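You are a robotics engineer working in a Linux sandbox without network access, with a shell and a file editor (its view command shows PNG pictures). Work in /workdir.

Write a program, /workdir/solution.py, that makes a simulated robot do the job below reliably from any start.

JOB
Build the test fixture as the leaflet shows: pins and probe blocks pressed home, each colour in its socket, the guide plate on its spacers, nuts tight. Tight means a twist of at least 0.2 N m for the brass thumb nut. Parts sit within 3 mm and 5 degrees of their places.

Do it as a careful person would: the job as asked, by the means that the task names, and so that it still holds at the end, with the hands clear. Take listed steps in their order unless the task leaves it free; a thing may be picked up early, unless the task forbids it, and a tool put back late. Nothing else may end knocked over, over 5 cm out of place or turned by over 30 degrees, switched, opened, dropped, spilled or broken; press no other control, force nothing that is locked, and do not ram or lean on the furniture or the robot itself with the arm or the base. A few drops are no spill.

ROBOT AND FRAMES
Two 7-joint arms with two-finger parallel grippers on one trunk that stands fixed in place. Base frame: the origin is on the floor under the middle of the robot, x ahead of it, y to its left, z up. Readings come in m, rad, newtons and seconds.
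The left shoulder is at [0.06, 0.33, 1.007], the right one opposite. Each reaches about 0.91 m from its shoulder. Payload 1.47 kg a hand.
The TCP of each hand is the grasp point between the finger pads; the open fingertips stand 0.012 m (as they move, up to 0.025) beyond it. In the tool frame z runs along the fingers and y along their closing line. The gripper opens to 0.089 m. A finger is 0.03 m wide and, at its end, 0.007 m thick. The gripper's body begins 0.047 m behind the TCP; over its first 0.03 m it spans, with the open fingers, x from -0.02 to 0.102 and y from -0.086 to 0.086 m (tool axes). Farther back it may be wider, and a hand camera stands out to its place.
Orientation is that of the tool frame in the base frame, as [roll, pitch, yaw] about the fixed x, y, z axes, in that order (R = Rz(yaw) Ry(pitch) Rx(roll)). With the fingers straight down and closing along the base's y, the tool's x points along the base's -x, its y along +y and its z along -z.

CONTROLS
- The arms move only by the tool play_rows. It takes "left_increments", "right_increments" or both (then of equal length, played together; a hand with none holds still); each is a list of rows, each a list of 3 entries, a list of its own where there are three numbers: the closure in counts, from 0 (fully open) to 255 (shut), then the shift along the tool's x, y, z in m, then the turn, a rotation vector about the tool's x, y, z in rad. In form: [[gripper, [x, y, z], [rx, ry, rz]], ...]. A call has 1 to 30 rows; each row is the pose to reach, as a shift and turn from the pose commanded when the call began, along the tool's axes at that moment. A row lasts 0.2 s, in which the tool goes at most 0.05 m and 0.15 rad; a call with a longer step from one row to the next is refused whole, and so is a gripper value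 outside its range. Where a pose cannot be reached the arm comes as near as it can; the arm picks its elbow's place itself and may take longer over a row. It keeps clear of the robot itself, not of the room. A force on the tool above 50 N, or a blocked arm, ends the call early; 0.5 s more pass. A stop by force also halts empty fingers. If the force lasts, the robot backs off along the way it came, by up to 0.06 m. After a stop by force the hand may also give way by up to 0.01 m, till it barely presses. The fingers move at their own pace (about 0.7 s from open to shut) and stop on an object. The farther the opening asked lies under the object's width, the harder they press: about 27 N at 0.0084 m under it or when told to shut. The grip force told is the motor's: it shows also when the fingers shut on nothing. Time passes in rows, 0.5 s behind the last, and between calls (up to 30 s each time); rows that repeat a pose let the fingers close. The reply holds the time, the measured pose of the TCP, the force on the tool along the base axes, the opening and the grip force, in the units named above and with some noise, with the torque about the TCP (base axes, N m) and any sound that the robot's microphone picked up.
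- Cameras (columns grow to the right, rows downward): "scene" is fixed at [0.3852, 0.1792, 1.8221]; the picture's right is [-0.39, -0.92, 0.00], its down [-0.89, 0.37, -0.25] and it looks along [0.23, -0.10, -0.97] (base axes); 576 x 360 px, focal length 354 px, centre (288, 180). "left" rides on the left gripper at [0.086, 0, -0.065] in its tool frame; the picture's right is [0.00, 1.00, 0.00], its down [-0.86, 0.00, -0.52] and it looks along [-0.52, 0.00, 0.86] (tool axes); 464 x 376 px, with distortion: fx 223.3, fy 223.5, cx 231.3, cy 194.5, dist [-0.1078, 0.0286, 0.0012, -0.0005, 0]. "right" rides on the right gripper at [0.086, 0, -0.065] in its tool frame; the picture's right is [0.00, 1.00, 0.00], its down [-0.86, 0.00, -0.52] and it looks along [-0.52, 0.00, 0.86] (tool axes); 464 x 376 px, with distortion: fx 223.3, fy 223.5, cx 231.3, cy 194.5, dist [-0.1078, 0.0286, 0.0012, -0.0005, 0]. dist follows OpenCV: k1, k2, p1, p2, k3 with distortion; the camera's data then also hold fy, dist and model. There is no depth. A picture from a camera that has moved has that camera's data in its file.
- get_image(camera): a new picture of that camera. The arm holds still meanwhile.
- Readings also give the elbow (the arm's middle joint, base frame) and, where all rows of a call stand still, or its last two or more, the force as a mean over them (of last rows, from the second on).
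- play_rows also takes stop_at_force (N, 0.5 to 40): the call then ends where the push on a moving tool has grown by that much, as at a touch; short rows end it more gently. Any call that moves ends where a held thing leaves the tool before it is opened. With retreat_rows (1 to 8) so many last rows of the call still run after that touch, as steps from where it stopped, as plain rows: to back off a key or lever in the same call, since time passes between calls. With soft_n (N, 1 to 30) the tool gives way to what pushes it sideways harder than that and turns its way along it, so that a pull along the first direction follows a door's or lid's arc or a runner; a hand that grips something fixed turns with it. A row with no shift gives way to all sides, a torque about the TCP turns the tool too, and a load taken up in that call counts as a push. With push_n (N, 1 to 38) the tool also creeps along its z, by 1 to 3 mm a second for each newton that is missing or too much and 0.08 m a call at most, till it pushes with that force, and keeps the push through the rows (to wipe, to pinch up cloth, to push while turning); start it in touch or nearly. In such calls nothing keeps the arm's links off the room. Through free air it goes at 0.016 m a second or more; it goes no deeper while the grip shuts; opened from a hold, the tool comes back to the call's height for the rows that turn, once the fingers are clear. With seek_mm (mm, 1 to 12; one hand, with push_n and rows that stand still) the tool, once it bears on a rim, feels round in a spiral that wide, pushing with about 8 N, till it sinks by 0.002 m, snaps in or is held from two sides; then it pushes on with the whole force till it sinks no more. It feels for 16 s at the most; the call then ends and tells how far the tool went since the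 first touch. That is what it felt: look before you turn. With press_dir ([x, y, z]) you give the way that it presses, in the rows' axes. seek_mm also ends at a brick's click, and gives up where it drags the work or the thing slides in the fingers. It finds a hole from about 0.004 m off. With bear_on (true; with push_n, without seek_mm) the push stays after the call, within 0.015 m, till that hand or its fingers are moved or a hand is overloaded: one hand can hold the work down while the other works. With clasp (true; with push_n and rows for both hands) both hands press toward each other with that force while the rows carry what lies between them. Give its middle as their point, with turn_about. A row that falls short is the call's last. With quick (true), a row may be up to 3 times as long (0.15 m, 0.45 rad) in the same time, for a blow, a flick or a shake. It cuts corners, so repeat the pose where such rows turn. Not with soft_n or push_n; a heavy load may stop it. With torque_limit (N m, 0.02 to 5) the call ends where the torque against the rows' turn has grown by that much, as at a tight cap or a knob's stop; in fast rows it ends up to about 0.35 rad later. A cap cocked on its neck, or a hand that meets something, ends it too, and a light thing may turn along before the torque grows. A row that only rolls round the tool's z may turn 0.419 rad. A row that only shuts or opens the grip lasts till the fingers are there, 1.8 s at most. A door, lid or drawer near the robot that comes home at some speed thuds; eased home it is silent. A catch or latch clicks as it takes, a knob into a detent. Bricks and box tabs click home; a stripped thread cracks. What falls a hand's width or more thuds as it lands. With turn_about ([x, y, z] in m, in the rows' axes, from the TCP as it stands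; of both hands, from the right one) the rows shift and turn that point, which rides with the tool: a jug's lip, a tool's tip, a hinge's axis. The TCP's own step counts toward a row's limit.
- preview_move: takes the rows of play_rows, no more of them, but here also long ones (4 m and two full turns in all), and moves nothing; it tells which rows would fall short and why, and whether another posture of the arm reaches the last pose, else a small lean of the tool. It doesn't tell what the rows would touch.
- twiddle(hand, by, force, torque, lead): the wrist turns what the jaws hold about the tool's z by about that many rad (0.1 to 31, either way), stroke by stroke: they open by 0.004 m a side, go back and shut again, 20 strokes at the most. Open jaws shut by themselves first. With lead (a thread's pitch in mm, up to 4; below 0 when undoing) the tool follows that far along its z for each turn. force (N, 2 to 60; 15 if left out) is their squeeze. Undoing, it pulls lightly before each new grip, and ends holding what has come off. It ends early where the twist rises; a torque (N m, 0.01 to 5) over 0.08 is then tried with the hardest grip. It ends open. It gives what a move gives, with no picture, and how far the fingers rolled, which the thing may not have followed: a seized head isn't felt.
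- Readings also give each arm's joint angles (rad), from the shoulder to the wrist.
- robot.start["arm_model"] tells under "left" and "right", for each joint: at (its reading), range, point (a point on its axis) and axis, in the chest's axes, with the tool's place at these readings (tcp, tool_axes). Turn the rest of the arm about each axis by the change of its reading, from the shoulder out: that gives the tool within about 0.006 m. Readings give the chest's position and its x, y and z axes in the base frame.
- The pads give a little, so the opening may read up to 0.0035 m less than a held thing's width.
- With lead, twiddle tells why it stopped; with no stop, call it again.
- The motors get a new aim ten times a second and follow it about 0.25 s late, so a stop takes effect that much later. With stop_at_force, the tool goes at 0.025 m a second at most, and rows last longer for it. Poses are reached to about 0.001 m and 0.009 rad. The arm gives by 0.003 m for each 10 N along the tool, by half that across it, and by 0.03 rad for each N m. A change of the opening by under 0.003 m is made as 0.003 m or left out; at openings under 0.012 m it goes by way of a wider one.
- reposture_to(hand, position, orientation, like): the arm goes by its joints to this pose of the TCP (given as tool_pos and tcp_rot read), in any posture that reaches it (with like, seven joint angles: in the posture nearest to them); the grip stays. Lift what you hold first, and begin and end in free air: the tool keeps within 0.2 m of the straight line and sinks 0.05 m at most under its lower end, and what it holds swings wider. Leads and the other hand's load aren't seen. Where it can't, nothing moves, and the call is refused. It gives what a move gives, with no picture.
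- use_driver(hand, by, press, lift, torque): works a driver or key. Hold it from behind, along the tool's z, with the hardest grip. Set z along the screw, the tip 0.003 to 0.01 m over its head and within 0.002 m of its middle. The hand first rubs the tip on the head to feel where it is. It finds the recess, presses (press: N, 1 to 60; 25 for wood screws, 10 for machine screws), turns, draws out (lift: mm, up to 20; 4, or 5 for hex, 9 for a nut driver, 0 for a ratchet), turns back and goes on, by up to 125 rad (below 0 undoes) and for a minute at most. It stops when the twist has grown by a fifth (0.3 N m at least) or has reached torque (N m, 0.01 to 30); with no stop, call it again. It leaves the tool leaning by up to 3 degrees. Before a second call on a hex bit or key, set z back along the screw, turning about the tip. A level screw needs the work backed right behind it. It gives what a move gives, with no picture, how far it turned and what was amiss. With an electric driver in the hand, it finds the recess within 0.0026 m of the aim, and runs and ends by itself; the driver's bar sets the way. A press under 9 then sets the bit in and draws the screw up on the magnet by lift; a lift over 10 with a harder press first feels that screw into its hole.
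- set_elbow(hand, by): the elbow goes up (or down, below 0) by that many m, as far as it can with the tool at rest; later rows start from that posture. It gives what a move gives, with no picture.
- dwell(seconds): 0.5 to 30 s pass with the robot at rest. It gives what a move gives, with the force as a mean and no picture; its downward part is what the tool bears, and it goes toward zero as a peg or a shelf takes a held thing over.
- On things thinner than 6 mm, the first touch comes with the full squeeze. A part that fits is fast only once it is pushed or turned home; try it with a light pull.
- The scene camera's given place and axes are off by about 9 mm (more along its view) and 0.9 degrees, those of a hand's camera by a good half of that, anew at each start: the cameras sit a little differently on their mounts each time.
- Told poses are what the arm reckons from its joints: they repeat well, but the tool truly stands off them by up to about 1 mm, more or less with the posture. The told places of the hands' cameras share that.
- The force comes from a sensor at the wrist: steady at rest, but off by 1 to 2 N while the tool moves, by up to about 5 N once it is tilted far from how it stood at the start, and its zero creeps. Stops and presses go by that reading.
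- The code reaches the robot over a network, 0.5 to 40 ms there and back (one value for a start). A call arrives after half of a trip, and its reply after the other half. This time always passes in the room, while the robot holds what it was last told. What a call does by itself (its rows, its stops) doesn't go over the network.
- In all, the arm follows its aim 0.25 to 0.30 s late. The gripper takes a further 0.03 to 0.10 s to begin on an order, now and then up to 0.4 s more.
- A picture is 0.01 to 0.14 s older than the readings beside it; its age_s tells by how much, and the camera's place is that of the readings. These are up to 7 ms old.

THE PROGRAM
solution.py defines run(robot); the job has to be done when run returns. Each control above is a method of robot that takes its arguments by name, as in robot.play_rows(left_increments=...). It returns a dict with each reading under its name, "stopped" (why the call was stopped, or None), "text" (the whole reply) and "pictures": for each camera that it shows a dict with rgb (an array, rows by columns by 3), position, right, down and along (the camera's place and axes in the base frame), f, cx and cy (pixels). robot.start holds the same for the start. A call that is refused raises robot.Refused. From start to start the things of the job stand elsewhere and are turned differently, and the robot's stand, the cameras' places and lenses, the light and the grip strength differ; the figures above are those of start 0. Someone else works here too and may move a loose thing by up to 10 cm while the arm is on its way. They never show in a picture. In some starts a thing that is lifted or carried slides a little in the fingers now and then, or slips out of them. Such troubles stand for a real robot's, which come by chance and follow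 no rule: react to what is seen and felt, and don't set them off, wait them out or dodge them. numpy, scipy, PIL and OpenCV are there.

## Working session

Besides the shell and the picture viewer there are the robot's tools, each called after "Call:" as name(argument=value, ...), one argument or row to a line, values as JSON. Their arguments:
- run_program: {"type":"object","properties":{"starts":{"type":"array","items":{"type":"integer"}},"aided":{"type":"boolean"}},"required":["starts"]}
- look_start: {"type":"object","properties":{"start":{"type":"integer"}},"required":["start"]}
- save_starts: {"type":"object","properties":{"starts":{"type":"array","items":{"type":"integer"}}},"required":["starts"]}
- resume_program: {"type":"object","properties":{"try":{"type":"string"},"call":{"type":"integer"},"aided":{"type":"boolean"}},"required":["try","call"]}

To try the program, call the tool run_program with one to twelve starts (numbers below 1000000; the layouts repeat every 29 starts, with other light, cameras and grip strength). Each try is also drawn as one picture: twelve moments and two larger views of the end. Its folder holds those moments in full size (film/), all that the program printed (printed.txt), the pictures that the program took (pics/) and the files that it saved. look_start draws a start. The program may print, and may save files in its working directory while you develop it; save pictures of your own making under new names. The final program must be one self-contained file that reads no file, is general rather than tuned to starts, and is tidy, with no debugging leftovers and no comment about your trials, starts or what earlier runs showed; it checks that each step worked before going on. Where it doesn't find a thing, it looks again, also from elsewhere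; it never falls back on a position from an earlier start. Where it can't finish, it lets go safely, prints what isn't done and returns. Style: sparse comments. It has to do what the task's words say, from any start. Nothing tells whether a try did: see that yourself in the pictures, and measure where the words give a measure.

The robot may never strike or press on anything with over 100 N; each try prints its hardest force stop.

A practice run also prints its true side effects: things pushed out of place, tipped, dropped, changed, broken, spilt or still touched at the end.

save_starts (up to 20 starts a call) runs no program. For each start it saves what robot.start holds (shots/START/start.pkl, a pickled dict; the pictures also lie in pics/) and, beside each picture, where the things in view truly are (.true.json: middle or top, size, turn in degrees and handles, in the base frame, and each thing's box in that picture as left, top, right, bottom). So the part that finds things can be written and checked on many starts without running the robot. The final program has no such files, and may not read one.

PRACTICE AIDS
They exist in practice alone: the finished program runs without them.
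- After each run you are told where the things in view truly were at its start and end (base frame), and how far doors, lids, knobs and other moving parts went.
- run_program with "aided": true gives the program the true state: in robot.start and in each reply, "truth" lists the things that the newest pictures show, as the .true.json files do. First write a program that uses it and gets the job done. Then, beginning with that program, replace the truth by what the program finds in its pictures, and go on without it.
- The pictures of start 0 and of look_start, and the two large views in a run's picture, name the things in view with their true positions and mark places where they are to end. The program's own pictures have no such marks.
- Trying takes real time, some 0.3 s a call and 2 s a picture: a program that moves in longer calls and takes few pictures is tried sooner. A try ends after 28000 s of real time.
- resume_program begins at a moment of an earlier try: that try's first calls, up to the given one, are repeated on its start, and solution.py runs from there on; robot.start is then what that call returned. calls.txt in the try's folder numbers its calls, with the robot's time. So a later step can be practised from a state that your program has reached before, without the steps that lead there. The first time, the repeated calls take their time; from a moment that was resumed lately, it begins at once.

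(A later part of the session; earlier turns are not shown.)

```bash
cd /workdir && cat src/i_plan.py
```

```text
# For each form in its seat: its height over the deck and how far it sinks in (mm), the push (N), the tool's lean (degrees).
SEATS = {PIN: (18, 9, 4, 92), BLOCK: (16, 8, 20, 26), SPACER: (16, STUD_TOP, 5, 46), PLATE: (32, 20, 8, 16), NUT: (53, 7, 5, 92)}
# For the push fits: the opening that sets the fingertips on the shoulder, and its height over the deck when home (mm).
SHOULDERS = {PIN: (4.2, 25), BLOCK: (13, 24)}
SHANK = 4.2 * MM


def about(axis, degrees):
    return motion(0, np.multiply.outer(degrees, axis) * DEG)


def hold_at(width, pitch, across, deep):
    """The tool closing along y, pitched from straight down, with its tip so many mm past the origin."""
    return about(Y, pitch) @ frame(X, -UP) @ motion(np.multiply.outer(across * MM, X) + np.multiply.outer(deep * MM - fingertip(width), UP))


def shank_holds(pitch, past):
    """Holds on a pin's shank with the fingers' corner just over its shoulder, on which it bears if the pin slips."""
    holds = hold_at(SHANK, -pitch, 15 + 0 * pitch, 0 * pitch)
    return shifted(holds, np.multiply.outer(-past * np.cos(2 * pitch * DEG), X) * MM + 9.5 * MM * UP)


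@cache
def holds_of(form, by):
    """Poses of the tool in the part's frame that grip it by its sides, ends or shank, their costs and the width gripped."""
    if by == 'shank':
        pitch, past = grid((0, 15, 30, 45, 60, 70, 75, 80, 83, 86, 90), np.arange(0.5, 5, 1)).T
        costs = 0.3 * (3.5 - past).clip(0)
        return (form.turns[:, None] @ shank_holds(pitch, past)).reshape(-1, 4, 4), np.tile(costs, len(form.turns)), SHANK
    if by == 'ends':
        stations, width = motion((form.head - form.foot) / 2 * UP, np.pi / 2 * X)[None], form.head + form.foot
        contact, least, gain = level_shifts(1, 1)[:, [0, 2, 1]], 0.99, 1
    else:
        stations, width = form.turns @ motion(form.handle), 2 * form.half[1]
        contact = grid(np.linspace(-0.95, 0.95, 12) if form is BLOCK else [0], [0], np.linspace(-0.95, 0.95, 20)) * form.half
        least, gain = 0.15 if form is BLOCK else 0.45, max(form.half[2] / (11 * MM), 1)
    pitch, across, deep = grid(np.r_[-180:180:10, -15, -5, 5, 15], np.arange(-12, 13, 4), np.r_[-5:8:1.5, 9, 12]).T
    holds, tip = hold_at(width, pitch, across, deep), fingertip(width)
    pads = carry(inverse(holds), contact)
    cover = gain * ((np.abs(pads[..., 0]) < 13.5 * MM) & (pads[..., 2] < tip - 1.4 * MM)).mean(1)
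    costs = 4 * (1 - cover).clip(0) ** 2 + 0.5 * (across / 12) ** 2 + 0.1 * (5 - deep).clip(0) * (gain == 1)
    good = cover > least
    if form is PLATE:
        good &= carry(holds, grid((-15 * MM, 15 * MM), [0], [tip]))[..., 2].min(1) > 1.5 * MM - form.half[2]
    if form is PLATE or by == 'ends':
        stations = np.concatenate([stations, stations @ about(UP, 180)])
    return (stations[:, None] @ holds[good]).reshape(-1, 4, 4), np.tile(costs[good], len(stations)), width


def crowding(terrain, tools, opening):
    """0 where the hand has ample room, growing as it has less, and HOPELESS where it has too little."""
    fingers, body = hand_skin(opening, 4)
    costs = np.zeros(len(tools))
    for points, margin, least, ample, weight in ((fingers[::11], 2, 1.2, 2, 0), (body[::11], 6, 5, 6, 0), (body, 6, 5, 15, 1),
                                                 (fingers, 2, 1.2, 2.5, 0.3), (fingers[::2], 4, -99, 0, 0.6)):
        for some in np.array_split(np.flatnonzero(costs < HOPELESS), len(tools) // 400 + 1):
            gap = terrain.gap(tools[some], points, margin) / MM
            costs[some] += HOPELESS * (gap < least) + weight * ((ample - gap) / min(ample - least, 10)).clip(0, 1)
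    return costs


def way_back(tools):
    """The direction between the pads that is nearest to upright."""
    return unit(UP - tools[..., :3, 1] * tools[..., 2:3, 1])


class Berth:
    """Poses in which a part can be put down, and what each costs until the part is home."""

    def __init__(self, poses, sink=0, force=0, lean=92, home=False):
        self.poses, self.costs = poses, np.zeros(len(poses))
        self.sink, self.force, self.lean, self.home = sink * MM, force, lean * DEG, home

    def efforts(self, arm, holds):
        """The costs of putting the part down with each hold in each pose, room aside."""
        tools = self.poses @ holds[:, None]
        lean = angle(tools[..., :3, 2], -UP)
        costs = np.full(lean.shape, float(HOPELESS))
        costs[lean < self.lean] = arm.strain(tools[lean < self.lean])
        return costs + self.costs + self.home * (lean / self.lean) ** 2


class Plan:
    """The cheapest next move that brings a part nearer to its seat: onto it, upright onto the deck, or onto the tray.

    Without a seat, the part is only set aside on the tray.
    """

    def __init__(self, scene, part, seat, failures=0):
        self.scene, self.part, self.form, self.seat, self.terrain = scene, part, part.form, seat, scene.terrain([part])
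        self.whim, self.mood = min(0.7 * failures, 4), np.random.default_rng(failures).normal(size=12) * np.tile([2, 2, 4, 60], 3)
        self.turns = np.concatenate([self.form.turns @ about(X, flip) for flip in (0, 180)[:1 + self.form.reversible]])
        height, *fitting = SEATS[self.form]
        self.berths = [Berth(scene.at(*seat, height) @ self.turns, *fitting, home=True) if seat else self.spots()]
        self.later = [(3, Plan.sites), (7, Plan.spots)][self.form is PIN:] if seat and self.form is not PLATE else []
        self.cost = HOPELESS / 2
        self.arm = self.hold = self.width = self.opening = self.berth = self.target = self.rake = None
        self.skew = np.eye(4)

    def sites(self):
        sites = [self.scene.at(*site, self.form.foot / MM) for site in SITES]
        turns = about(UP, np.arange(0, 360, 15)) if self.form is BLOCK else self.turns
        free = [site @ turns for site in sites if self.terrain.gap(site, self.form.hull, 6) > -MM]
        return Berth(np.reshape(free, (-1, 4, 4)))

    def spots(self):
        now = shifted(self.part.pose, -self.part.place)
        rests = [min(levelled(self.form, now) @ self.form.turns, key=lambda pose: distance(pose, now))]
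        if self.form in (PIN, NUT) and abs(rests[0][2, 2]) > 0.5:
            rests = list(frame(UP, X) @ self.form.turns[::6])
        rests = np.array(rests + [np.eye(4)] * (self.form is NUT))
        rests = shifted(rests, -carry(rests, self.form.skin)[..., 2].min(1)[:, None] * UP)
        spots = carry(self.scene.tray, grid(np.arange(-140, 115, 20), np.arange(-335, 340, 20), [BOARD]) * MM)
        spots = spots[(self.terrain.height(spots, 22) < spots[:, 2] + MM) & (apart(spots, self.part.place) > 40 * MM)]
        costs = sum(self.terrain.height(spots, margin) > spots[:, 2] + above * MM for margin, above in ((30, 1), (45, 1), (60, 40)))
        costs = costs + 3 * apart(spots, self.scene.at(-100, 0, 0)[:3, 3])
        chosen = []
        for k in np.argsort(costs):
            if len(chosen) < 24 // len(rests) and (apart(spots[k], spots[chosen]) > 35 * MM).all():
                chosen.append(k)
        spot, yaw, rest = grid(chosen, np.arange(0, 360, 20), range(len(rests))).astype(int).T
        poses = shifted(about(UP, yaw) @ rests[rest], spots[spot])
        free = self.terrain.gap(poses, self.form.hull, 6) > -MM
        berth = Berth(poses[free], lean=55)
        berth.costs += (costs[spot] + 2 * (rest < len(rests) - 1) * (self.form is NUT))[free]
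        return berth

    def onward(self, poses):
        """For each resting pose, the cost of the easiest move on to one of the berths known so far."""
        if self.form is PIN:
            width, usual = SHANK, shank_holds(np.array([80, 86, 90]), np.array([0.5, 2.5, 3.5]))
        else:
            usual = (0, 0, 5), (10, 0, 4), (-10, 0, 4), (20, 4, 3), (-20, -4, 3), (-80, 4, 4), (-90, 12, 4)
            width = 2 * self.form.half[1]
            usual = hold_at(width, *np.transpose(usual))
        holds = (self.form.turns[:, None] @ usual).reshape(-1, 4, 4)
        tools = poses @ holds[:, None]
        level = (tools[..., 2, 2] < -0.93) & (np.abs(tools[..., 2, 1]) < 0.13)
        room, costs = crowding(self.terrain, tools[level], width + 12 * MM), []
        used = level.any(1)
        for arm, berth in product(self.scene.arms, self.berths):
            taking = np.full(level.shape, float(HOPELESS))
            taking[level] = room + arm.strain(tools[level])
            putting = berth.efforts(arm, holds[used])
            putting[putting < 12] += self.room((berth.poses @ holds[used, None])[putting < 12], width)
            costs.append((taking[used] + putting.min(1)[:, None]).min(0, initial=HOPELESS))
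        return 3 + np.min(costs, 0)

    def room(self, tools, width):
        """The crowding of the hand as it puts the part down and lets go."""
        return 0.7 * sum(crowding(self.terrain, tools, width + more * MM) for more in (0, 8))

    def each_berth(self, floor):
        """The berths that could still beat the best move so far; the dearer ones are worked out when needed."""
        yield from self.berths
        while self.later and self.later[0][0] + floor < self.cost:
            berth = self.later.pop(0)[1](self)
            if len(berth.poses):
                berth.costs += self.onward(berth.poses).clip(max=25)
                self.berths.append(berth)
                yield berth

    def consider(self, takings, holds, width, openings, failures=()):
        """Pairs the holds, at their costs for each arm, with the poses of all berths and keeps the best pair."""
        for berth in self.each_berth(min(taking.min() for taking in takings.values())):
            if berth.home and self.form is PIN and width > SHANK:
                continue
            count = len(berth.poses)
            doubt = sum(2.5 * (distance(berth.poses, failed) < 0.5) + 2 * (apart(berth.poses[:, :3, 3], failed[:3, 3]) < 10 * MM)
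                        for failed in failures)
            for arm, taking in takings.items():
                usable = np.argsort(taking)[:min((taking + berth.costs.min() < self.cost).sum(), 120000 // count)]
                cameras = (self.part.pose @ holds[usable, None])[..., :3, 0], (berth.poses @ holds[usable, None])[..., :3, 0]
                totals = (taking[usable, None] + berth.efforts(arm, holds[usable]) + doubt + 0.15 * angle(*cameras)).ravel()

                def surcharge(some):
                    return self.room(berth.poses[some % count] @ holds[usable[some // count]], width)
                cost, best = cheapest(np.where(totals < self.cost, totals, HOPELESS), surcharge)
                if cost < self.cost:
                    self.cost, self.arm, self.berth, self.target = cost, arm, berth, berth.poses[best % count]
                    self.hold, self.opening, self.width = holds[usable[best // count]], openings[usable[best // count]], width

    def pickings(self, by='sides', skew=np.eye(4)):
        """What the holds that there is room for cost each arm, the holds, the width and the openings to come with.

        With a skew, the part is left to turn by that much as the fingers close on it.
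        """
        holds, costs, width = holds_of(self.form, by)
        tools = self.part.pose @ skew @ holds
        costs = costs + 6 * tools[:, 2, 1] ** 2 + HOPELESS * ((tools[:, 2, 2] > -0.55) | (np.abs(tools[:, 2, 1]) > 0.6))
        costs[costs < HOPELESS] += crowding(self.terrain, tools[costs < HOPELESS], width) / 2
        holds, tools, costs = (each[costs < HOPELESS / 2] for each in (holds, tools, costs))
        terrain, spare = (self.terrain, [12, 6]) if distance(skew, np.eye(4)) < 0.1 else (self.scene.terrain(), [24, 15])
        openings = width + np.array(spare) * MM
        room = np.array([crowding(terrain, tools, opening) for opening in openings]) + [[0], [0.8]]
        askew = np.abs(tools[:, 2, 1]) > 0.1
        room[:, askew] += crowding(self.terrain, shifted(tools[askew], 15 * MM * way_back(tools[askew])), openings[1]) / 2
        return self.takings(tools, costs + room.min(0)), holds, width, openings[room.argmin(0)]

    def takings(self, tools, costs):
        """What the poses cost each arm. After failures a whim is added, so that something else is tried."""
        costs = costs + self.whim * (1 + np.sin(tools[:, :3].reshape(-1, 12) @ self.mood))
        return {arm: costs + 0.7 * arm.parked + arm.strain(tools) for arm in self.scene.arms}

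    def consider_rakes(self):
        """A sweep of the shut fingertips against the top of a part that is hemmed in, to push it into the open."""
        part, terrain, skin = self.part, self.terrain, carry(self.part.pose, self.form.skin)
        level = skin[:, 2].max() - 3 * MM
        crest = skin[skin[:, 2] > level]
        way, length = grid(np.arange(0, 360, 15) * DEG, np.array([14, 25, 38]) * MM).T
        ways, shifts = heading(way), heading(way) * length[:, None]
        gaps = np.array([terrain.gap(shifted(part.pose, share * shifts), self.form.skin, 1) for share in np.linspace(0, 1, 7)])
        ends = terrain.rested(shifted(part.pose, shifts), self.form.skin)
        afar = np.min([apart(ends[:, :3, 3], arm.shoulder + 0.7 * X) for arm in self.scene.arms], 0)
        gains = np.minimum(self.onward(ends) + 40 * length, 20 + 80 * (afar - afar.min())) + 1500 * (gaps[0] - gaps.min(0) - MM).clip(0)
        gains += sum(terrain.height(ends[:, :3, 3], margin) > level - 6 * MM for margin in (15, 22))
        yaw, pitch = grid(np.arange(0, 360, 15), np.arange(-45, 46, 15)).T
        tools = about(UP, yaw) @ hold_at(0, pitch, 0 * yaw, 0 * yaw)
        tips = carry(tools, grid((-15 * MM, 15 * MM), (-6.6 * MM, 6.6 * MM), [fingertip(0)]))
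        lowest = tips[..., 2:] < tips[..., 2:].min(1, keepdims=True) + MM
        middles = (tips * lowest).sum(1) / lowest.sum(1)
        back = ((tips - middles[:, None]) * lowest @ ways.T).max(1) - ((crest - crest.mean(0)) @ ways.T).min(0) + 5 * MM
        places = np.r_[crest.mean(0)[:2], level] - middles[:, None] - back[..., None] * ways
        starts = shifted(tools[:, None], places).reshape(-1, 4, 4)
        sweeps, whole_scene = np.tile(shifts + 5 * MM * ways, (len(tools), 1)), self.scene.terrain()

        def surcharge(some):
            room = [crowding(terrain, shifted(starts[some], share * sweeps[some]), 0) for share in (0.35, 0.7, 1)]
            return np.max(room, 0) + crowding(whole_scene, starts[some], 0)
        for arm, taking in self.takings(starts, (10 + gains + np.abs(pitch[:, None]) / 30).ravel()).items():
            taking += arm.strain(shifted(starts, sweeps))
            cost, best = cheapest(np.where(taking < self.cost, taking, HOPELESS), surcharge)
            if cost < self.cost:
                self.cost, self.arm, self.opening, self.rake = cost, arm, 0.0, sweeps[best]
                self.hold, self.skew = inverse(part.pose) @ starts[best], np.eye(4)

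    def choose(self):
        grips = ['shank'] * (self.form is PIN) + ['sides']
        ways = [(extra, by, turn) for extra, turn in ((0, 0), (4, 15), (4, -15), (6, 30), (6, -30)) for by in grips]
        ways = ways[:1] if self.form is PLATE else ways + [(9 if self.form is BLOCK else 5, 'ends', 0)]
        for extra, by, turn in ways:
            skew, best = about(self.part.pose[2, :3], turn), self.cost
            if extra + 3 < self.cost and self.terrain.gap(self.part.pose @ skew, self.form.skin, 0) > -3 * MM - (turn == 0):
                takings, *rest = self.pickings(by, skew)
                if len(rest[0]):
                    self.consider({arm: taking + extra for arm, taking in takings.items()}, *rest)
                self.skew = skew if self.cost < best else self.skew
        if self.cost > 20 and self.form is not PLATE:
            list(self.each_berth(0))
            self.consider_rakes()
        return self
```

```bash
cd /workdir && cat src/j_work.py src/k_run.py
```

```text
HOVER = 45 * MM
LEAD = 1.25 * MM
NUT_OPENING, NUT_HOME, NUT_TORQUE = 34 * MM, 46, 0.32


def approach(scene, plan):
    """Brings the open hand down around the part, and tells whether it got there."""
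    arm, part, hold = plan.arm, plan.part, plan.skew @ plan.hold
    back = way_back(part.pose @ hold)
    scene.use(arm)
    if not arm.travel(shifted(part.pose @ hold, HOVER * back), scene.terrain(), plan.opening):
        return False
    seen = scene.confirm(part, arm.look())
    if seen is None or apart(seen.place, part.place) > 4 * MM:
        return False
    part.pose = shifted(part.pose, (seen.place - part.place) * [1, 1, 0])
    tool = part.pose @ hold
    arm.move(shifted(tool, 32 * MM * back))
    if arm.move(tool, stop_at_force=5):
        arm.move(shifted(arm.pose, 0.7 * MM * back))
    log('   approach off', ((arm.pose - tool)[:3, 3] * 1e3).round(1))
    return (arm.pose - tool)[:3, 3] @ back < 2.5 * MM


def withdraw(arm, way=HOVER):
    arm.move(shifted(arm.aim, way * way_back(arm.aim)))
    if arm.off_aim() > 3:
        arm.settle()


def holding(plan):
    return abs(plan.arm.opening - plan.width) < min(3.5 * MM, plan.width / 2)


def take(scene, plan):
    """Grips the part and lifts it, or rakes it into the open; tells whether the hand now holds it."""
    arm, part = plan.arm, plan.part
    if approach(scene, plan):
        if plan.rake is not None:
            start = arm.pose
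            arm.move(shifted(arm.aim, plan.rake), stop_at_force=6)
            part.pose = shifted(part.pose, 0.8 * (arm.pose - start)[:3, 3])
        else:
            arm.set_grip(plan.width - 9 * MM)
            if holding(plan):
                part.pose = part.pose @ plan.skew
                slip = (inverse(part.pose @ plan.hold) @ arm.pose)[:3, 3] * [1, 0, 1]
                plan.hold = plan.hold @ motion(slip)
                arm.load = carry(inverse(plan.hold), part.form.hull)
                scene.loose.remove(part)
                withdraw(arm, 25 * MM)
                return True
            part.sure = False
            arm.set_grip(plan.opening)
    withdraw(arm)
    return False


def hold_seen(plan, view):
    """The hold as the hand's camera shows it, given the height at which the part was gripped."""
    part, inside = plan.part, copy(view)
    inside.carrier = part.pose @ plan.hold
    seen = fit(part.shape, part.pose, [inside], (8, 5, 3, 2, 1), spread_of(1.5, 0.15, 1.5 if part.form.square else 3, 2))
    share = agreement(part.shape, seen, [inside])[0]
    keep('hand', view, Part(part.name, view.carrier @ inverse(plan.hold)), [])
    log('   in hand', ((view.carrier @ inverse(inside.carrier) @ (seen - part.pose))[:3, 3] * 1e3).round(1), (twist(seen @ inverse(part.pose)) / DEG).round(1), round(share, 2))
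    return inverse(seen) @ inside.carrier if share > 0.8 * part.form.enough else plan.hold


def bear_down(arm, tool, steps, depth):
    """Takes steps of a push (N) and a sway along x and y (mm) around the tool pose, till a snap or this height over it."""
    idle, snaps, across = arm.force, arm.snaps, np.cross(tool[:3, 1], UP)
    for push, x, y in steps:
        force = arm.force - idle
        step = (tool - arm.pose)[:3, 3] + (x * across + y * tool[:3, 1] + 0.3 * force) * MM
        step[2] = np.clip(0.7 * (force[2] - push), -5, 3) * MM
        aim = nudged(arm.aim, np.r_[step, 0.7 * twist(tool @ inverse(arm.pose))])
        if arm.play([aim] * 2) or arm.snaps > snaps or arm.pose[2, 3] < tool[2, 3] + depth:
            break
        log('      lean', (twist(arm.pose @ inverse(tool)) / DEG).round(1))


def press(arm, tool):
    """Pushes towards the tool pose till something snaps in, swaying because it only does so when straight."""
    sway = 0, 0, 1.5, 3, 0, -1.5, -3, 0
    bear_down(arm, tool, [*product([19], (0, 0, 0) + sway, [0]), *product([30], sway, [0])], -8 * MM)


def lower(plan):
    """Lets the held part down into its berth, and tells whether it got there."""
    arm, berth, tool, snaps = plan.arm, plan.berth, plan.target @ plan.hold, plan.arm.snaps

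    def above():
        return (arm.pose - tool)[2, 3] / MM

    def beneath():
        return shifted(tool, (arm.pose - tool)[:3, 3] * [1, 1, 0])
    arm.move(shifted(tool, (berth.sink + 5 * MM) * UP))
    arm.settle()
    arm.move(shifted(tool, -6 * MM * UP), stop_at_force=4)
    log('   lowered', round(above(), 1), ((arm.pose - tool)[:2, 3] * 1e3).round(1))
    if not berth.home:
        return above() < 6 and holding(plan)
    if plan.form is PIN:
        if above() > 7:
            spiral = heading(np.arange(14) * 1.2) * np.linspace(0, 2.6, 14)[:, None]
            bear_down(arm, tool, [(berth.force, x, y) for x, y, _ in spiral], 6.3 * MM)
            log('   felt', round(above(), 1), ((arm.pose - tool)[:2, 3] * 1e3).round(1))
        if above() < 8.5 and holding(plan):
            press(arm, beneath())
        arm.play([shifted(arm.pose, MM * UP)] * 2)
    elif above() > max(3, berth.sink / MM - 8) and holding(plan):
        arm.play([arm.aim] * 3, push_n=berth.force, press_dir=(-arm.pose[2, :3]).tolist(), seek_mm=3)
    for _ in range(4):
        if 3 < above() < berth.sink / MM - 9 and holding(plan):
            arm.move(shifted(beneath(), -4 * MM * UP), stop_at_force=6)
    log('   pressed', round(above(), 1), ((arm.pose - tool)[:2, 3] * 1e3).round(1), arm.snaps - snaps)
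    plan.part.fast = arm.snaps > snaps
    return plan.part.fast or above() < {PIN: 1, BLOCK: 5.5}.get(plan.form, 3) and holding(plan)


def let_go(scene, plan, pose):
    arm, part = plan.arm, plan.part
    arm.set_grip(plan.width + 8 * MM)
    arm.load = arm.load[:0]
    part.pose = pose
    scene.loose.append(part)
    withdraw(arm)
    seen = scene.confirm(part, arm.look())
    part.fresh = part.fast or seen is not None
    if seen and not part.fast:
        part.pose = shifted(pose, (seen.place - part.place) * [1, 1, 0])


def deliver(scene, plan):
    """Carries the held part to its berth, or to another if need be; tells whether it got there."""
    arm, part, failures = plan.arm, plan.part, []
    for _ in range(7):
        above = shifted(plan.target @ plan.hold, (plan.berth.sink + 12 * MM) * UP)
        arrived = holding(plan) and arm.travel(above, plan.terrain)
        if not holding(plan):
            break
        view, planned, change = arm.look(), plan.target @ plan.hold, np.eye(4)
        plan.hold = hold_seen(plan, view)
        arm.load = carry(inverse(plan.hold), part.form.hull)
        if plan.target[2, 3] > scene.fixture[2, 3]:
            change = scene.follow_fixture(arm, view, [(part.shape, arm.pose @ inverse(plan.hold))])
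        plan.target = change @ plan.target
        tool = plan.target @ plan.hold
        if arrived and distance(arm.aim, view.carrier) < 0.5 > distance(planned, tool) and apart(planned.T[3], tool.T[3]) < 6 * MM:
            if lower(plan):
                let_go(scene, plan, plan.target)
                return True
            if not holding(plan):
                break
            failures.append(plan.target)
            withdraw(arm, plan.berth.sink + 12 * MM)
        revised = Plan(scene, part, plan.seat)
        revised.consider({arm: np.zeros(1)}, plan.hold[None], plan.width, [plan.opening], failures)
        plan = revised if revised.arm else plan
        log('   revised', round(revised.cost, 1), plan.target[:3, 3])
    put_back(scene, plan)
    return False


def put_back(scene, plan):
    """Returns the held part to where it lay, or looks for it where it has fallen."""
    arm = plan.arm
    if holding(plan):
        plan.berth, plan.target = Berth(plan.part.pose[None]), plan.part.pose
        arm.travel(shifted(plan.part.pose @ plan.hold, 20 * MM * UP), scene.terrain())
    if holding(plan):
        lower(plan)
        let_go(scene, plan, arm.pose @ inverse(plan.hold))
    else:
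        arm.load, arm.aim, place = arm.load[:0], arm.pose, (arm.pose @ inverse(plan.hold))[:3, 3]
        withdraw(arm)
        scene.search_around(place, plan.part.name)


def press_home(scene, part, seat):
    """Presses on the shoulder of a part that stands loose in its seat, and tells whether it is now home."""
    gap, height = np.array(SHOULDERS[part.form]) * MM
    pitches = np.arange(-15, 16, 5)
    holds = hold_at(gap, pitches, 0 * pitches, -7 * np.abs(np.tan(pitches * DEG)))
    tools = (shifted(scene.at(*seat, 0), height * UP) @ part.form.turns[:, None] @ holds).reshape(-1, 4, 4)
    terrain, opening = scene.terrain([part]), gap + (14 if part.form is PIN else 0) * MM
    costs = crowding(terrain, tools, opening) + 25 * angle(tools[:, :3, 2], -UP) ** 2
    costs = {arm: costs + arm.strain(tools) + arm.parked + 0.03 * distance(arm.aim, tools) for arm in scene.arms}
    arm = min(costs, key=lambda arm: costs[arm].min())
    tool, snaps = tools[costs[arm].argmin()], arm.snaps
    scene.use(arm)
    if not arm.travel(shifted(tool, 35 * MM * UP), scene.terrain(), opening):
        return False
    tool = scene.follow_fixture(arm, arm.look()) @ tool
    if apart(tool.T[3], arm.pose.T[3]) > 6 * MM:
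        return False
    arm.move(shifted(tool, 25 * MM * UP))
    if not arm.move(shifted(tool, 8 * MM * UP), stop_at_force=4) and arm.settle():
        arm.set_grip(0 if part.form is PIN else gap)
        press(arm, tool)
        log('   shoulder', round((arm.pose - tool)[2, 3] * 1e3, 1), arm.snaps - snaps)
        part.fast = arm.snaps > snaps or abs(arm.pose[2, 3] - tool[2, 3]) < 2 * MM and arm.force[2] > 20
        arm.play([shifted(arm.pose, MM * UP)] * 2, [arm.grip, opening])
    withdraw(arm, 40 * MM)
    return part.fast


def stance(scene, nut):
    """The arm and hold that run the nut down soonest, the turns between which they work, and the turn of a row."""
    turns, terrain, width, options = np.arange(0, 720, 5), scene.terrain([nut]), 2 * NUT.half[1], []
    for pitch in (0, 6, -6, 12, -12, 18, -18, 24, -24):
        hold = hold_at(width, pitch, 0, 5 - 15 * abs(np.sin(pitch * DEG)))
        tools = motion(np.r_[nut.place[:2], scene.fixture[2, 3] + NUT_HOME * MM]) @ about(UP, -turns) @ hold
        free = np.tile(crowding(terrain, tools[:72], NUT_OPENING) < HOPELESS, 2)
        for arm in scene.arms:
            ends = np.flatnonzero(np.r_[True, ~free | (arm.strain(tools) > 0.8), True])
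            longest = np.diff(ends).argmax()
            first, last = ends[longest] * 5 * DEG, min(ends[longest + 1] - 2, ends[longest] + 62) * 5 * DEG
            step = 0.14 if pitch else 0.4
            if last > first + 0.3:
                options.append((4 / (last - first) + 0.4 / step + 0.2 * arm.parked + 0.03 * abs(pitch), arm, hold, first, last, step))
    if not options:
        raise Unfinished('a nut is out of reach')
    return min(options, key=lambda option: option[0])[1:]


def tighten(scene, nut, stud):
    """Turns the nut in strokes till it resists, then to its torque; tells whether it is tight."""
    arm, hold, first, last, step = stance(scene, nut)
    log('>> stance', arm.name, np.round([angle(hold[:3, 2], -UP) / DEG, first, last], 2))
    centre, turn, total = nut.place.copy(), first, 0.0

    def tool(turn, start=None):
        return motion(centre - (0 if start is None else LEAD * (turn - start) / (2 * np.pi)) * UP, -turn * UP) @ hold

    def between(start, end):
        return np.linspace(start, end, int(abs(end - start) / step) + 2)[1:]
    scene.use(arm)
    arm.travel(shifted(tool(first), HOVER * UP), scene.terrain(), NUT_OPENING)
    scene.follow_fixture(arm, arm.look())
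    centre[:2] = scene.at(*stud, 0)[:2, 3]
    arm.travel(shifted(tool(first), 25 * MM * UP), scene.terrain())
    tight = False
    if not arm.move(tool(first), stop_at_force=6) or arm.pose[2, 3] < tool(first)[2, 3] + 3 * MM:
        while total < 22 * np.pi and not tight:
            rows = [arm.aim, *paced(straight(arm.aim, tool(turn))), *map(tool, between(turn, first)), tool(first), tool(first)]
            arm.play(rows, [NUT_OPENING] * (len(rows) - 1) + [0])
            if abs(arm.opening - 2 * NUT.half[1]) > 4 * MM:
                break
            resisted = arm.play([tool(each, first) for each in between(first, last)], torque_limit=0.13)
            middle = (first + last) / 2
            turn = middle - twist(arm.pose @ inverse(tool(middle)))[2]
            total += max(turn - first, 0.5)
            centre[2] = max(centre[2] - LEAD * (turn - first) / (2 * np.pi), scene.fixture[2, 3] + NUT_HOME * MM)
            if resisted or total > 15 * np.pi:
                tight = 'rose to the torque' in (arm.twiddle(by=0.6, lead=LEAD / MM, torque=NUT_TORQUE) or '')
        arm.set_grip(NUT_OPENING)
    withdraw(arm)
    nut.pose = motion(centre)
    log('   turns', round(total / 6.283, 2), tight)
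    return tight


def seated(scene, part, seat):
    off = inverse(scene.at(*seat, SEATS[part.form][0])) @ part.pose
    upright = abs(off[2, 2]) if part.form.reversible else off[2, 2]
    return np.linalg.norm(off[:2, 3]) < 3.5 * MM and abs(off[2, 3]) < 10 * MM and upright > np.cos(12 * DEG)


def carry_out(scene, plan):
    for part in scene.loose:
        part.fresh = False
    log('>> plan', plan.part.name, ((plan.part.place - scene.fixture[:3, 3]) * 1e3).round(), describe(plan))
    return plan.arm is not None and take(scene, plan) and deliver(scene, plan)


def set_aside(scene, lead):
    """Carries a part to an open spot on the tray."""
    for failures in range(3):
        scene.examine(lead)
        lead = min(scene.loose, key=lambda part: apart(part.place, lead.place) + (not part.fresh), default=lead)
        if not lead.fresh or carry_out(scene, Plan(scene, lead, None, failures).choose()):
            return


def clear_ahead(scene, steps):
    """Sets aside the parts that would be hard to get at once the fixture has grown."""
    def near(part):
        x, y, _ = carry(inverse(scene.fixture), part.place)[0] / MM
        return x > -100 and abs(y) < 175 and part.form is not PLATE
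    for lead in filter(near, list(scene.loose)):
        if lead in scene.loose and lead.name == 'unknown':
            scene.examine(lead)
    for part in filter(near, list(scene.loose)):
        turn = max((k for k, (name, _) in enumerate(steps) if name == part.name), default=0)
        if part in scene.loose and turn > 1:
            future = copy(scene)
            future.fitted = [Part(name, scene.at(*seat, SEATS[FORMS[name]][0])) for name, seat in steps[:turn]]
            takings = Plan(future, part, steps[turn][1]).pickings()[0]
            ease = min(np.min(taking, initial=HOPELESS) for taking in takings.values())
            log('   ahead', part.name, ((part.place - scene.fixture[:3, 3]) * 1e3).round(), round(ease, 1))
            if ease > 4:
                set_aside(scene, part)


def fit_part(scene, name, seat):
    """Brings a part of this name into the seat, move by move, makes it fast and returns it."""
    failures = cleared = 0
    for _ in range(18):
        part = scene.find(name, scene.at(*seat, 0)[:3, 3])
        if seated(scene, part, seat):
            fasten = {PIN: press_home, BLOCK: press_home, NUT: tighten}.get(part.form)
            if part.fast or fasten is None or fasten(scene, part, seat):
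                scene.loose.remove(part)
                scene.fitted.append(part)
                return part
            part.fresh, failures = False, failures + 1
            if part.form is NUT and failures > 4:
                break
            if part.form is NUT or failures % 3:
                continue
        plan = Plan(scene, part, seat, failures).choose()
        others = [other for other in scene.loose if other is not part and other.form is not PLATE]
        other = min(others, key=lambda other: apart(other.place, part.place), default=part)
        if plan.cost > 24 and cleared < 3 and 0 < apart(other.place, part.place) < 65 * MM:
            set_aside(scene, other)
            cleared += 1
        elif not carry_out(scene, plan):
            scene.mishaps += [part.place] * (plan.rake is None)
            failures += 1
    raise Unfinished(f'a {name} could not be fitted')


def steps_of(colours):
    blocks = [(colour + ' block', socket) for colour in COLOURS for socket, shown in zip(SOCKETS, colours) if shown == colour]
    return ([('pin', bush) for bush in BUSHES] + blocks + [('spacer', stud) for stud in STUDS]
            + [('plate', (0, 0))] + [('nut', stud) for stud in STUDS])


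def assemble(scene, steps):
    """Works through the steps, taking each off the list when it is done."""
    clear_ahead(scene, steps)
    while steps:
        snapshot(scene, len(scene.fitted))
        fit_part(scene, *steps[0])
        steps.pop(0)
    snapshot(scene, len(scene.fitted))
    for nut, stud in zip([part for part in scene.fitted if part.form is NUT], STUDS):
        if not any(tighten(scene, nut, stud) for _ in range(2)):
            raise Unfinished('a nut did not stay tight')
def stand_down(scene):
    """Puts down whatever a hand still holds and takes both hands clear."""
    for arm in sorted(scene.arms, key=lambda arm: arm.parked):
        with suppress(scene.robot.Refused):
            arm.aim = arm.pose
            if len(arm.load):
                arm.move(shifted(arm.aim, -0.2 * UP), stop_at_force=4)
                arm.set_grip(arm.opening + 8 * MM)
                arm.load = arm.load[:0]
                withdraw(arm)
            scene.park(arm)


def run(robot):
    scene, steps = Scene(robot), None
    try:
        scene.survey()
        steps = steps_of(scene.colours)
        assemble(scene, steps)
        print('The fixture is built.')
    except Exception as trouble:
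        left = 'all parts' if steps is None else ', '.join(name for name, _ in steps) or 'the last check of the nuts'
        print(f'Stopped: {trouble}. Not done: {left}.')
    stand_down(scene)
```

```bash
cd /workdir && cat src/f_parts.py src/g_survey.py
```

```text
class Form:
    """A kind of part. Its z axis points up when it is fitted; `order` is its symmetry about that axis.

    `enough` is the share of its edges that a picture must confirm, `tilts` are the angles at which it may rest.
    """

    def __init__(self, prisms, enough, tilts, order=24, shiny=False, reversible=False, marks=(), step=1.5, handle=0):
        self.enough, self.tilts, self.square, self.reversible = enough, tilts, order < 24, reversible
        self.still_there = max(0.2, 0.72 * enough)
        self.shape, self.sketch = Shape(prisms, step, marks), Shape(prisms, step + 1, marks, shiny)
        self.skin, self.hull = self.shape.skin(4 * MM), self.shape.skin(13 * MM)
        self.handle, self.half = self.shape.middle[handle], self.shape.half[handle]
        self.foot, self.head = -self.skin[:, 2].min(), self.skin[:, 2].max()
        self.emphasis = np.array([2 if shiny else 1, 1])
        self.turns = motion(0, np.arange(order)[:, None] * 2 * np.pi / order * UP)


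BLOCK = Form([box(0, 0, 9, 9, -8, 8), box(0, 0, 6, 6, -16, -8)]
             + [rod(x, y, 0.9, 8, 23) for x, y in grid((-4.5, 4.5), (-4.5, 4.5))], 0.25, (0, 65, 95), order=4)
PIN = Form([rod(0, 0, 7, -7, 7), rod(0, 0, 2.9, -16.2, -7), rod(0, 0, 2.1, 7, 28.2)], 0.15, (0, 90), shiny=True)
SPACER = Form([rod(0, 0, 8.7, -16, 16, 4.5)], 0.4, (0, 90), reversible=True)
NUT = Form([rod(0, 0, 12.6, -3, 8, 4), rod(0, 0, 8, -8, -3, 4.2)], 0.38, (0, 47, 90, 180))
PLATE = Form([box(0, 0, 70, 105, 0, 6), rod(0, 92, 8.9, 6, 28), rod(0, -92, 8.9, 6, 28)], 0.4, (0,), order=2,
             step=4, handle=1, marks=[rod(x, y, radius, 6, 6) for x, y, radius in
                                      [(*p, 8.3) for p in SOCKETS] + [(*p, 4.8) for p in STUDS] + [(*p, 3.5) for p in BUSHES]])
COLOURS = 'blue', 'red', 'yellow'
FORMS = {'pin': PIN, 'blue block': BLOCK, 'red block': BLOCK, 'yellow block': BLOCK, 'spacer': SPACER, 'nut': NUT,
         'plate': PLATE, 'unknown': NUT}


class Part:
    """A part is `sure` once seen from close by, `fresh` till a hand moves things again, and `fast` when snapped in."""

    def __init__(self, name, pose, share=0.0, merit=0.0, sure=False):
        self.name, self.pose, self.share, self.merit, self.sure = name, pose, share, merit, sure
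        self.form = FORMS[name]
        self.shape = self.form.shape
        self.fresh = self.fast = False

    @property
    def place(self):
        return self.pose[:3, 3]


def hues(colours):
    red, green, blue = np.moveaxis(colours / (colours.max(-1, keepdims=True) + 10), -1, 0)
    return {'red': red - np.maximum(green, blue), 'green': green - np.maximum(red, blue),
            'blue': blue - np.maximum(red, green), 'yellow': np.minimum(red, green) - blue}


def named(form, pose, views):
    """What a part of this form is called, going by its colour; None where the colour rules it out."""
    inside = carry(pose, grid(*[(-0.55, 0, 0.55)] * 3) * form.half)
    colours = np.concatenate([sample(view.rgb, view.project(inside)) for view in views])
    tones = {name: np.median(tone) for name, tone in hues(colours).items()}
    colour = max(COLOURS, key=tones.get)
    if form is BLOCK:
        return colour + ' block' if tones[colour] > 0.25 else None
    if form is NUT:
        return 'nut' if tones['yellow'] > 0.15 else None
    return None if tones[colour] > 0.3 else 'pin' if form is PIN else 'spacer'


class Evidence:
    """The edges around a spot in a few views, with those of known bodies toned down."""

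    def __init__(self, spot, masks, solids):
        self.spot, self.views, self.solids = spot, list(masks), solids
        self.narrow = [view.soft * (1 - np.float32(0.65) * mask) for view, mask in masks.items()]
        self.wide = [blur(field, 0.35 / np.linalg.norm(view.eye - spot)) for view, field in zip(self.views, self.narrow)]

    def support(self, form, poses, fields):
        """For poses close to the first: how many pixels of edge across and along the form are confirmed, and of how many."""
        found = length = 0.0
        for view, field in zip(self.views, fields):
            lines = view.outline(form.sketch, poses[0], self.solids)
            kinds = np.eye(2)[np.int32(np.abs(lines[:, 0, 2] - lines[:, 1, 2]) > 1e-5)]
            middles, normals, lengths = view.trace(carry(poses, lines.reshape(-1, 3)).reshape(len(poses), -1, 2, 3))
            found, length = found + view.response(field, middles, normals) * lengths @ kinds, length + lengths @ kinds
        return found, length

    def merits(self, form, poses, fields):
        found, length = self.support(form, poses, fields)
        return (found - 0.08 * length) @ form.emphasis

    def rate(self, form, pose):
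        """The share of edges confirmed, held down by the weaker of the two kinds, and a merit to compare forms by."""
        found, length = np.array(self.support(form, pose[None], self.narrow))[:, 0]
        share = (found.sum() / (length.sum() + 10) + ((found + 2) / (length + 10)).min()) / 2
        return share, found.sum() - 0.2 * length.sum()

    def guesses(self, form, terrain):
        """Resting poses near the spot, the most promising first."""
        yaws = np.arange(0, 180 if form.reversible else 360, 20)
        angles = [grid(yaws if tilt % 180 else yaws[:5 if form.square else 1], [tilt], [0]) for tilt in form.tilts]
        places, found = self.spot + np.r_[[0 * UP], level_shifts(18, 3)], []
        for turn in Rotation.from_euler('ZYZ', np.concatenate(angles), degrees=True).as_rotvec():
            poses = terrain.rested(shifted(motion(0, turn), places), form.hull)
            merits = self.merits(form, poses, self.wide)
            found.append((merits.max(), poses[merits.argmax()]))
        return [pose for _, pose in sorted(found, key=lambda f: -f[0])]

    def refine(self, form, pose, spread, terrain=None, axes=np.eye(6)):
        """Tries poses at random around the best so far; with a terrain they rest on it."""
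        def tried(trials):
            trials = trials @ axes
            if not form.square:
                trials[:, 3:] -= np.outer(trials[:, 3:] @ pose[:3, 2], pose[:3, 2])
            poses = nudged(pose, trials)
            return poses if terrain is None else shifted(terrain.rested(poses, form.skin), trials[:, :3] * UP)
        random, mean = np.random.default_rng(0), np.zeros(6)
        for fields in [self.wide] * 3 + [self.narrow] * 4:
            trials = mean + np.r_[[0 * mean], random.standard_normal((100, 6))] * spread
            best = trials[np.argsort(-self.merits(form, tried(trials), fields))[:10]]
            mean, spread = best.mean(0), 0.8 * best.std(0) + 0.2 * spread
        return tried(mean[None])[0]

    def resting(self, form, guess, terrain):
        """The better of a level and a leaning pose near the guess."""
        leant = self.refine(form, guess, spread_of(2.5, 0.7, 13, 8), terrain)
        level = self.refine(form, levelled(form, leant), spread_of(1.5, 0.3, 0, 4), terrain)
        return level if self.rate(form, level)[1] > 0.9 * self.rate(form, leant)[1] else leant

    def identify(self, terrain, hints):
        """The part that explains these edges best, if any does well enough. Hints need not rest on the terrain."""
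        parts = [self.part(hint.form, self.refine(hint.form, hint.pose, spread_of(1.5, 2.5, 6, 6)), hint.sure, 0.85)
                 for hint in hints]
        for form in (BLOCK, NUT, SPACER, PIN):
            if any(named(form, motion(self.spot + shift), self.views) for shift in level_shifts(18, 6)):
                guesses = [guess for guess in self.guesses(form, terrain)[:6] if named(form, guess, self.views)]
                parts += [self.part(form, self.resting(form, guess, terrain)) for guess in guesses[:3]]
        return max(filter(None, parts), key=lambda part: part.merit, default=None)

    def part(self, form, pose, known=False, credit=1.0):
        name, (share, merit) = named(form, pose, self.views), self.rate(form, pose)
        plausible = name and share > (form.still_there if known else form.enough)
        return Part(name, pose, share, credit * merit, known) if plausible else None


def levelled(form, pose):
    """The nearest pose in which the part stands or lies flat."""
    axis = pose[:3, 2]
    if abs(axis[2]) > 0.75:
        return frame(unit(pose[:3, 0] * [1, 1, 0]), UP * np.sign(axis[2]), pose[:3, 3])
    return frame(UP, unit(axis * [1, 1, 0]), pose[:3, 3])


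def knottiness(view, mask):
    """How much the edges outside the mask look like small things rather than lines."""
    field = view.soft * (1 - mask)
    strength = np.linalg.norm(field, axis=-1)
    return blur(strength ** 2, 4) - np.linalg.norm(blur(field * strength[..., None], 4), axis=-1)


def detect(views, points, terrain, bodies, hints=()):
    """Parts at the hints and over the points that the bodies do not account for, and the spots that remain unclear."""
    masks = {view: view.accounted(bodies + [(view.fingers, view.carrier)]) for view in views}
    solids = [(Shape(shape.prisms[:1], 500), pose) for shape, pose in bodies if shape in (FIXTURE, PLATE.shape)]
    points = np.vstack([hint.place for hint in hints] + [points])
    pixels = {view: view.project(points) for view in views}
    weights = {view: view.shows(points, solids, 8) * (0.25 / np.linalg.norm(points - view.eye, axis=1)) ** 4 for view in views}
    knots = {view: sample(knottiness(view, masks[view]), pixels[view]) for view in views}
    parts, untried = [], np.ones(len(points))
    while len(parts) < 70:
        signs = sum(weights[view] * knots[view] for view in views) / (sum(weights.values()) + 0.1)
        signs[:len(hints)] = 9
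        index = (signs * untried).argmax()
        if signs[index] * untried[index] < 0.12:
            break
        spot = points[index]
        near = [view for view in sorted(views, key=lambda v: -weights[v][index])[:3] if weights[view][index]]
        evidence = Evidence(spot, {view: masks[view] for view in near}, solids)
        part = evidence.identify(terrain, hints[index:index + 1]) if near else None
        log(f'      spot {signs[index]:.2f}', ((spot - bodies[0][1][:3, 3]) * 1e3).round(), part and (part.name, round(part.share, 2)))
        untried[np.linalg.norm(points - spot, axis=1) < (8 if part else 18) * MM] = 0
        parts.append(part or Part('unknown', motion(spot)))
        for view in views:
            if part and view.shows(part.place[None], border=-30)[0]:
                masks[view] |= view.accounted([(part.shape, part.pose)])
                knots[view] = sample(knottiness(view, masks[view]), pixels[view])
    return parts
def top_view(view, corner, cells):
    """The picture as it falls on a level grid; cells that it does not cover are black."""
    points = grid(np.arange(cells[0]) * CELL, np.arange(cells[1]) * CELL, [0.0]) + corner
    return (sample(view.rgb, view.project(points)) * view.shows(points)[:, None]).reshape(*cells, 3)


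def find_deck(view):
    """Where a level rectangle of the deck's size and tint stands out most from its surroundings."""
    corner = np.array([0.2, -0.7, DECK_HEIGHT])
    tints = hues(top_view(view, corner, (230, 350)))['yellow'].clip(0, 0.3)
    offsets, best = level_shifts(160, CELL / MM), []
    for yaw in np.arange(-30, 31, 3) * DEG:
        beyond = (np.abs(carry(motion(0, -yaw * UP), offsets)) - FIXTURE.half[0]).max(1).reshape(81, 81)
        rim = (beyond > 0) & (beyond < 20 * MM)
        scores = cv2.filter2D(tints, -1, ((beyond <= 0) / (beyond <= 0).sum() - rim / rim.sum()).astype(np.float32))
        cell = np.unravel_index(scores.argmax(), scores.shape)
        best.append((scores.max(), motion(corner + np.array([*cell, 0]) * CELL, yaw * UP)))
    score, pose = max(best, key=lambda b: b[0])
    return pose if score > 0.04 else None


def turned(pose, degrees):
    return [nudged(pose, np.r_[0, 0, 0, 0, 0, yaw * DEG]) for yaw in degrees]


def locate(shape, guess, view, search, turn=0, step=2.5):
    """Where the view shows a shape that is within so many mm and degrees of the guess."""
    shifts = level_shifts(search, step, np.linspace(-1, 1, 7) * min(search, 15))
    found = slide(shape, turned(guess, np.arange(-turn, turn + 1, 2)), view, shifts)
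    return fit(shape, found, [view], (5, 4, 3, 2), spread_of(3, 5, 1, 2))


def calibrate(views, bodies, mount, spread):
    """The mount of the camera that took the views and the poses of the bodies in them, adjusted together."""
    values = np.zeros((1 + len(bodies)) * 6)
    spread = np.r_[spread_of(6, 8, 0.7, 0.7), np.tile(spread, len(bodies))]
    shapes, poses = zip(*bodies)

    def unpacked(trial):
        return mount @ motion(trial[:3], trial[3:6]), [nudged(pose, by) for pose, by in zip(poses, trial[6:].reshape(-1, 6))]
    for reach, slacks in ((3, (20, 5, 2)), (3, (1,)), (2, (0.7,)), (1, (0.5,)), (1, (0.5,))):
        placed = list(zip(shapes, unpacked(values)[1]))
        seen = [(k, Sighting(view, *body, reach, placed)) for view in views for k, body in enumerate(placed)]
        weights = np.concatenate([s.weights for _, s in seen])

        def misfit(trial):
            camera, moved = unpacked(trial)
            return np.concatenate([s.misfit(moved[k], s.view.carrier @ camera) for k, s in seen]), weights
        for slack in slacks:
            values = adjust(misfit, values, spread, slack)
        for view in views:
            view.mount = unpacked(values)[0]
    return unpacked(values)


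def align(view, pose, seen):
    """Moves the view's camera on its mount so that what it saw in one pose lies in the other."""
    view.mount = inverse(view.carrier) @ pose @ inverse(seen) @ view.pose


def green_patches(view, kit, height):
    """Poses of the large green patches in the view, y along their length, supposing they lie at this height."""
    corner = kit[:3, 3] + [-0.3, -0.6, height * MM]
    green = cv2.morphologyEx(np.uint8(hues(top_view(view, corner, (200, 300)))['green'] > 0.08), cv2.MORPH_CLOSE, np.ones((5, 5)))
    count, labels = cv2.connectedComponents(green)
    poses = []
    for cells in sorted((np.argwhere(labels == k) for k in range(1, count)), key=len, reverse=True):
        if len(cells) > 120:
            middle, sides, turn = cv2.minAreaRect(cells.astype(np.int32))
            poses.append(motion(corner + np.r_[middle, 0] * CELL, (turn + 90 * (sides[0] > sides[1])) * DEG * UP))
    return poses


def find_plate(views, kit):
    for view in views:
        for patch in green_patches(view, kit, RAIL_TOP + 6):
            pose = locate(PLATE.shape, shifted(patch, -6 * MM * UP), view, 15, 4)
            pose = fit(PLATE.shape, pose, views, (4, 3, 2, 1), spread_of(2, 3, 1.5, 1))
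            share, length = agreement(PLATE.shape, pose, views)
            log('   plate', ((pose - kit)[:3, 3] * 1e3).round(1), twist(pose).round(3), round(share, 2), round(length))
            if share > PLATE.enough and length > 400:
                return Part('plate', pose, share)
    return None


def read_leaflet(view, kit):
    """The pose of the leaflet's drawing from above, and the colour that it shows for each socket."""
    dots = np.c_[SOCKETS, np.zeros(9)][:, None] * PANEL_SCALE * MM + level_shifts(1.2, 1.2)
    for patch in green_patches(view, kit, TABLE + PANEL_HEIGHT):
        guesses = turned(motion(patch[:3, 3], -LEAFLET_LEAN * Y), range(-48, 49, 6))
        pose = fit(PANEL, slide(PANEL, guesses, view, level_shifts(16, 2)), [view], (4, 2, 1), spread_of(5, 1, 0.3, 5))
        if view.shows(carry(pose, PANEL.corners[0])).all() and agreement(PANEL, pose, [view])[0] > 0.45:
            tones = hues(sample(view.rgb, view.project(carry(pose, dots))).mean(1))
            names = [max(tones, key=lambda name: tones[name][k]) for k in range(9)]
            if all(names.count(name) == 3 for name in COLOURS):
                return pose, names
    return None


def find_clutter(views, kit, leaflet):
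    """Assumed heights of whatever large things hide the table from all views, and the cells that are clear."""
    corner = kit[:3, 3] + [*Terrain.CORNER, TABLE * MM]
    bare = np.zeros([round(side * MM / CELL) for side in Terrain.SIZE], np.uint8)
    for view in views:
        colours = top_view(view, corner, bare.shape)
        blue = blur((colours[..., 2] - colours[..., 0]) / (colours.max(-1) + 20), 0.8)
        bare |= blue > max(0.6 * np.percentile(blue, 98), 0.15)

    def cells_of(shape, pose):
        outline = np.round((carry(pose, shape.corners.reshape(-1, 3)) - corner)[:, 1::-1] / CELL).astype(np.int32)
        return cv2.dilate(cv2.fillConvexPoly(0 * bare, cv2.convexHull(outline), 1), np.ones((5, 5)))
    bare |= cells_of(TRAY, kit)
    front = np.argmax(np.r_[0, np.maximum.accumulate(np.where(bare[:, 60:-60].mean(1) > 0.3, 0, np.arange(len(bare))))][:100])
    hidden = 1 - bare
    hidden[:front + 2] = 0
    hidden = cv2.morphologyEx(hidden, cv2.MORPH_OPEN, cv2.getStructuringElement(cv2.MORPH_ELLIPSE, (13, 13)))
    clear = 1 - cv2.dilate(hidden, np.ones((9, 9))) | cells_of(TRAY, kit)
    clear[:max(front - 2, 0)] = 0
    if leaflet is not None:
        hidden &= 1 - cv2.dilate(cells_of(LEAFLET, leaflet), np.ones((7, 7)))
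    heights = np.minimum(1.5 * CELL * cv2.distanceTransform(hidden, cv2.DIST_L2, 3), 0.08)
    return cv2.resize(heights, Terrain.SIZE[::-1], interpolation=cv2.INTER_NEAREST), clear
```

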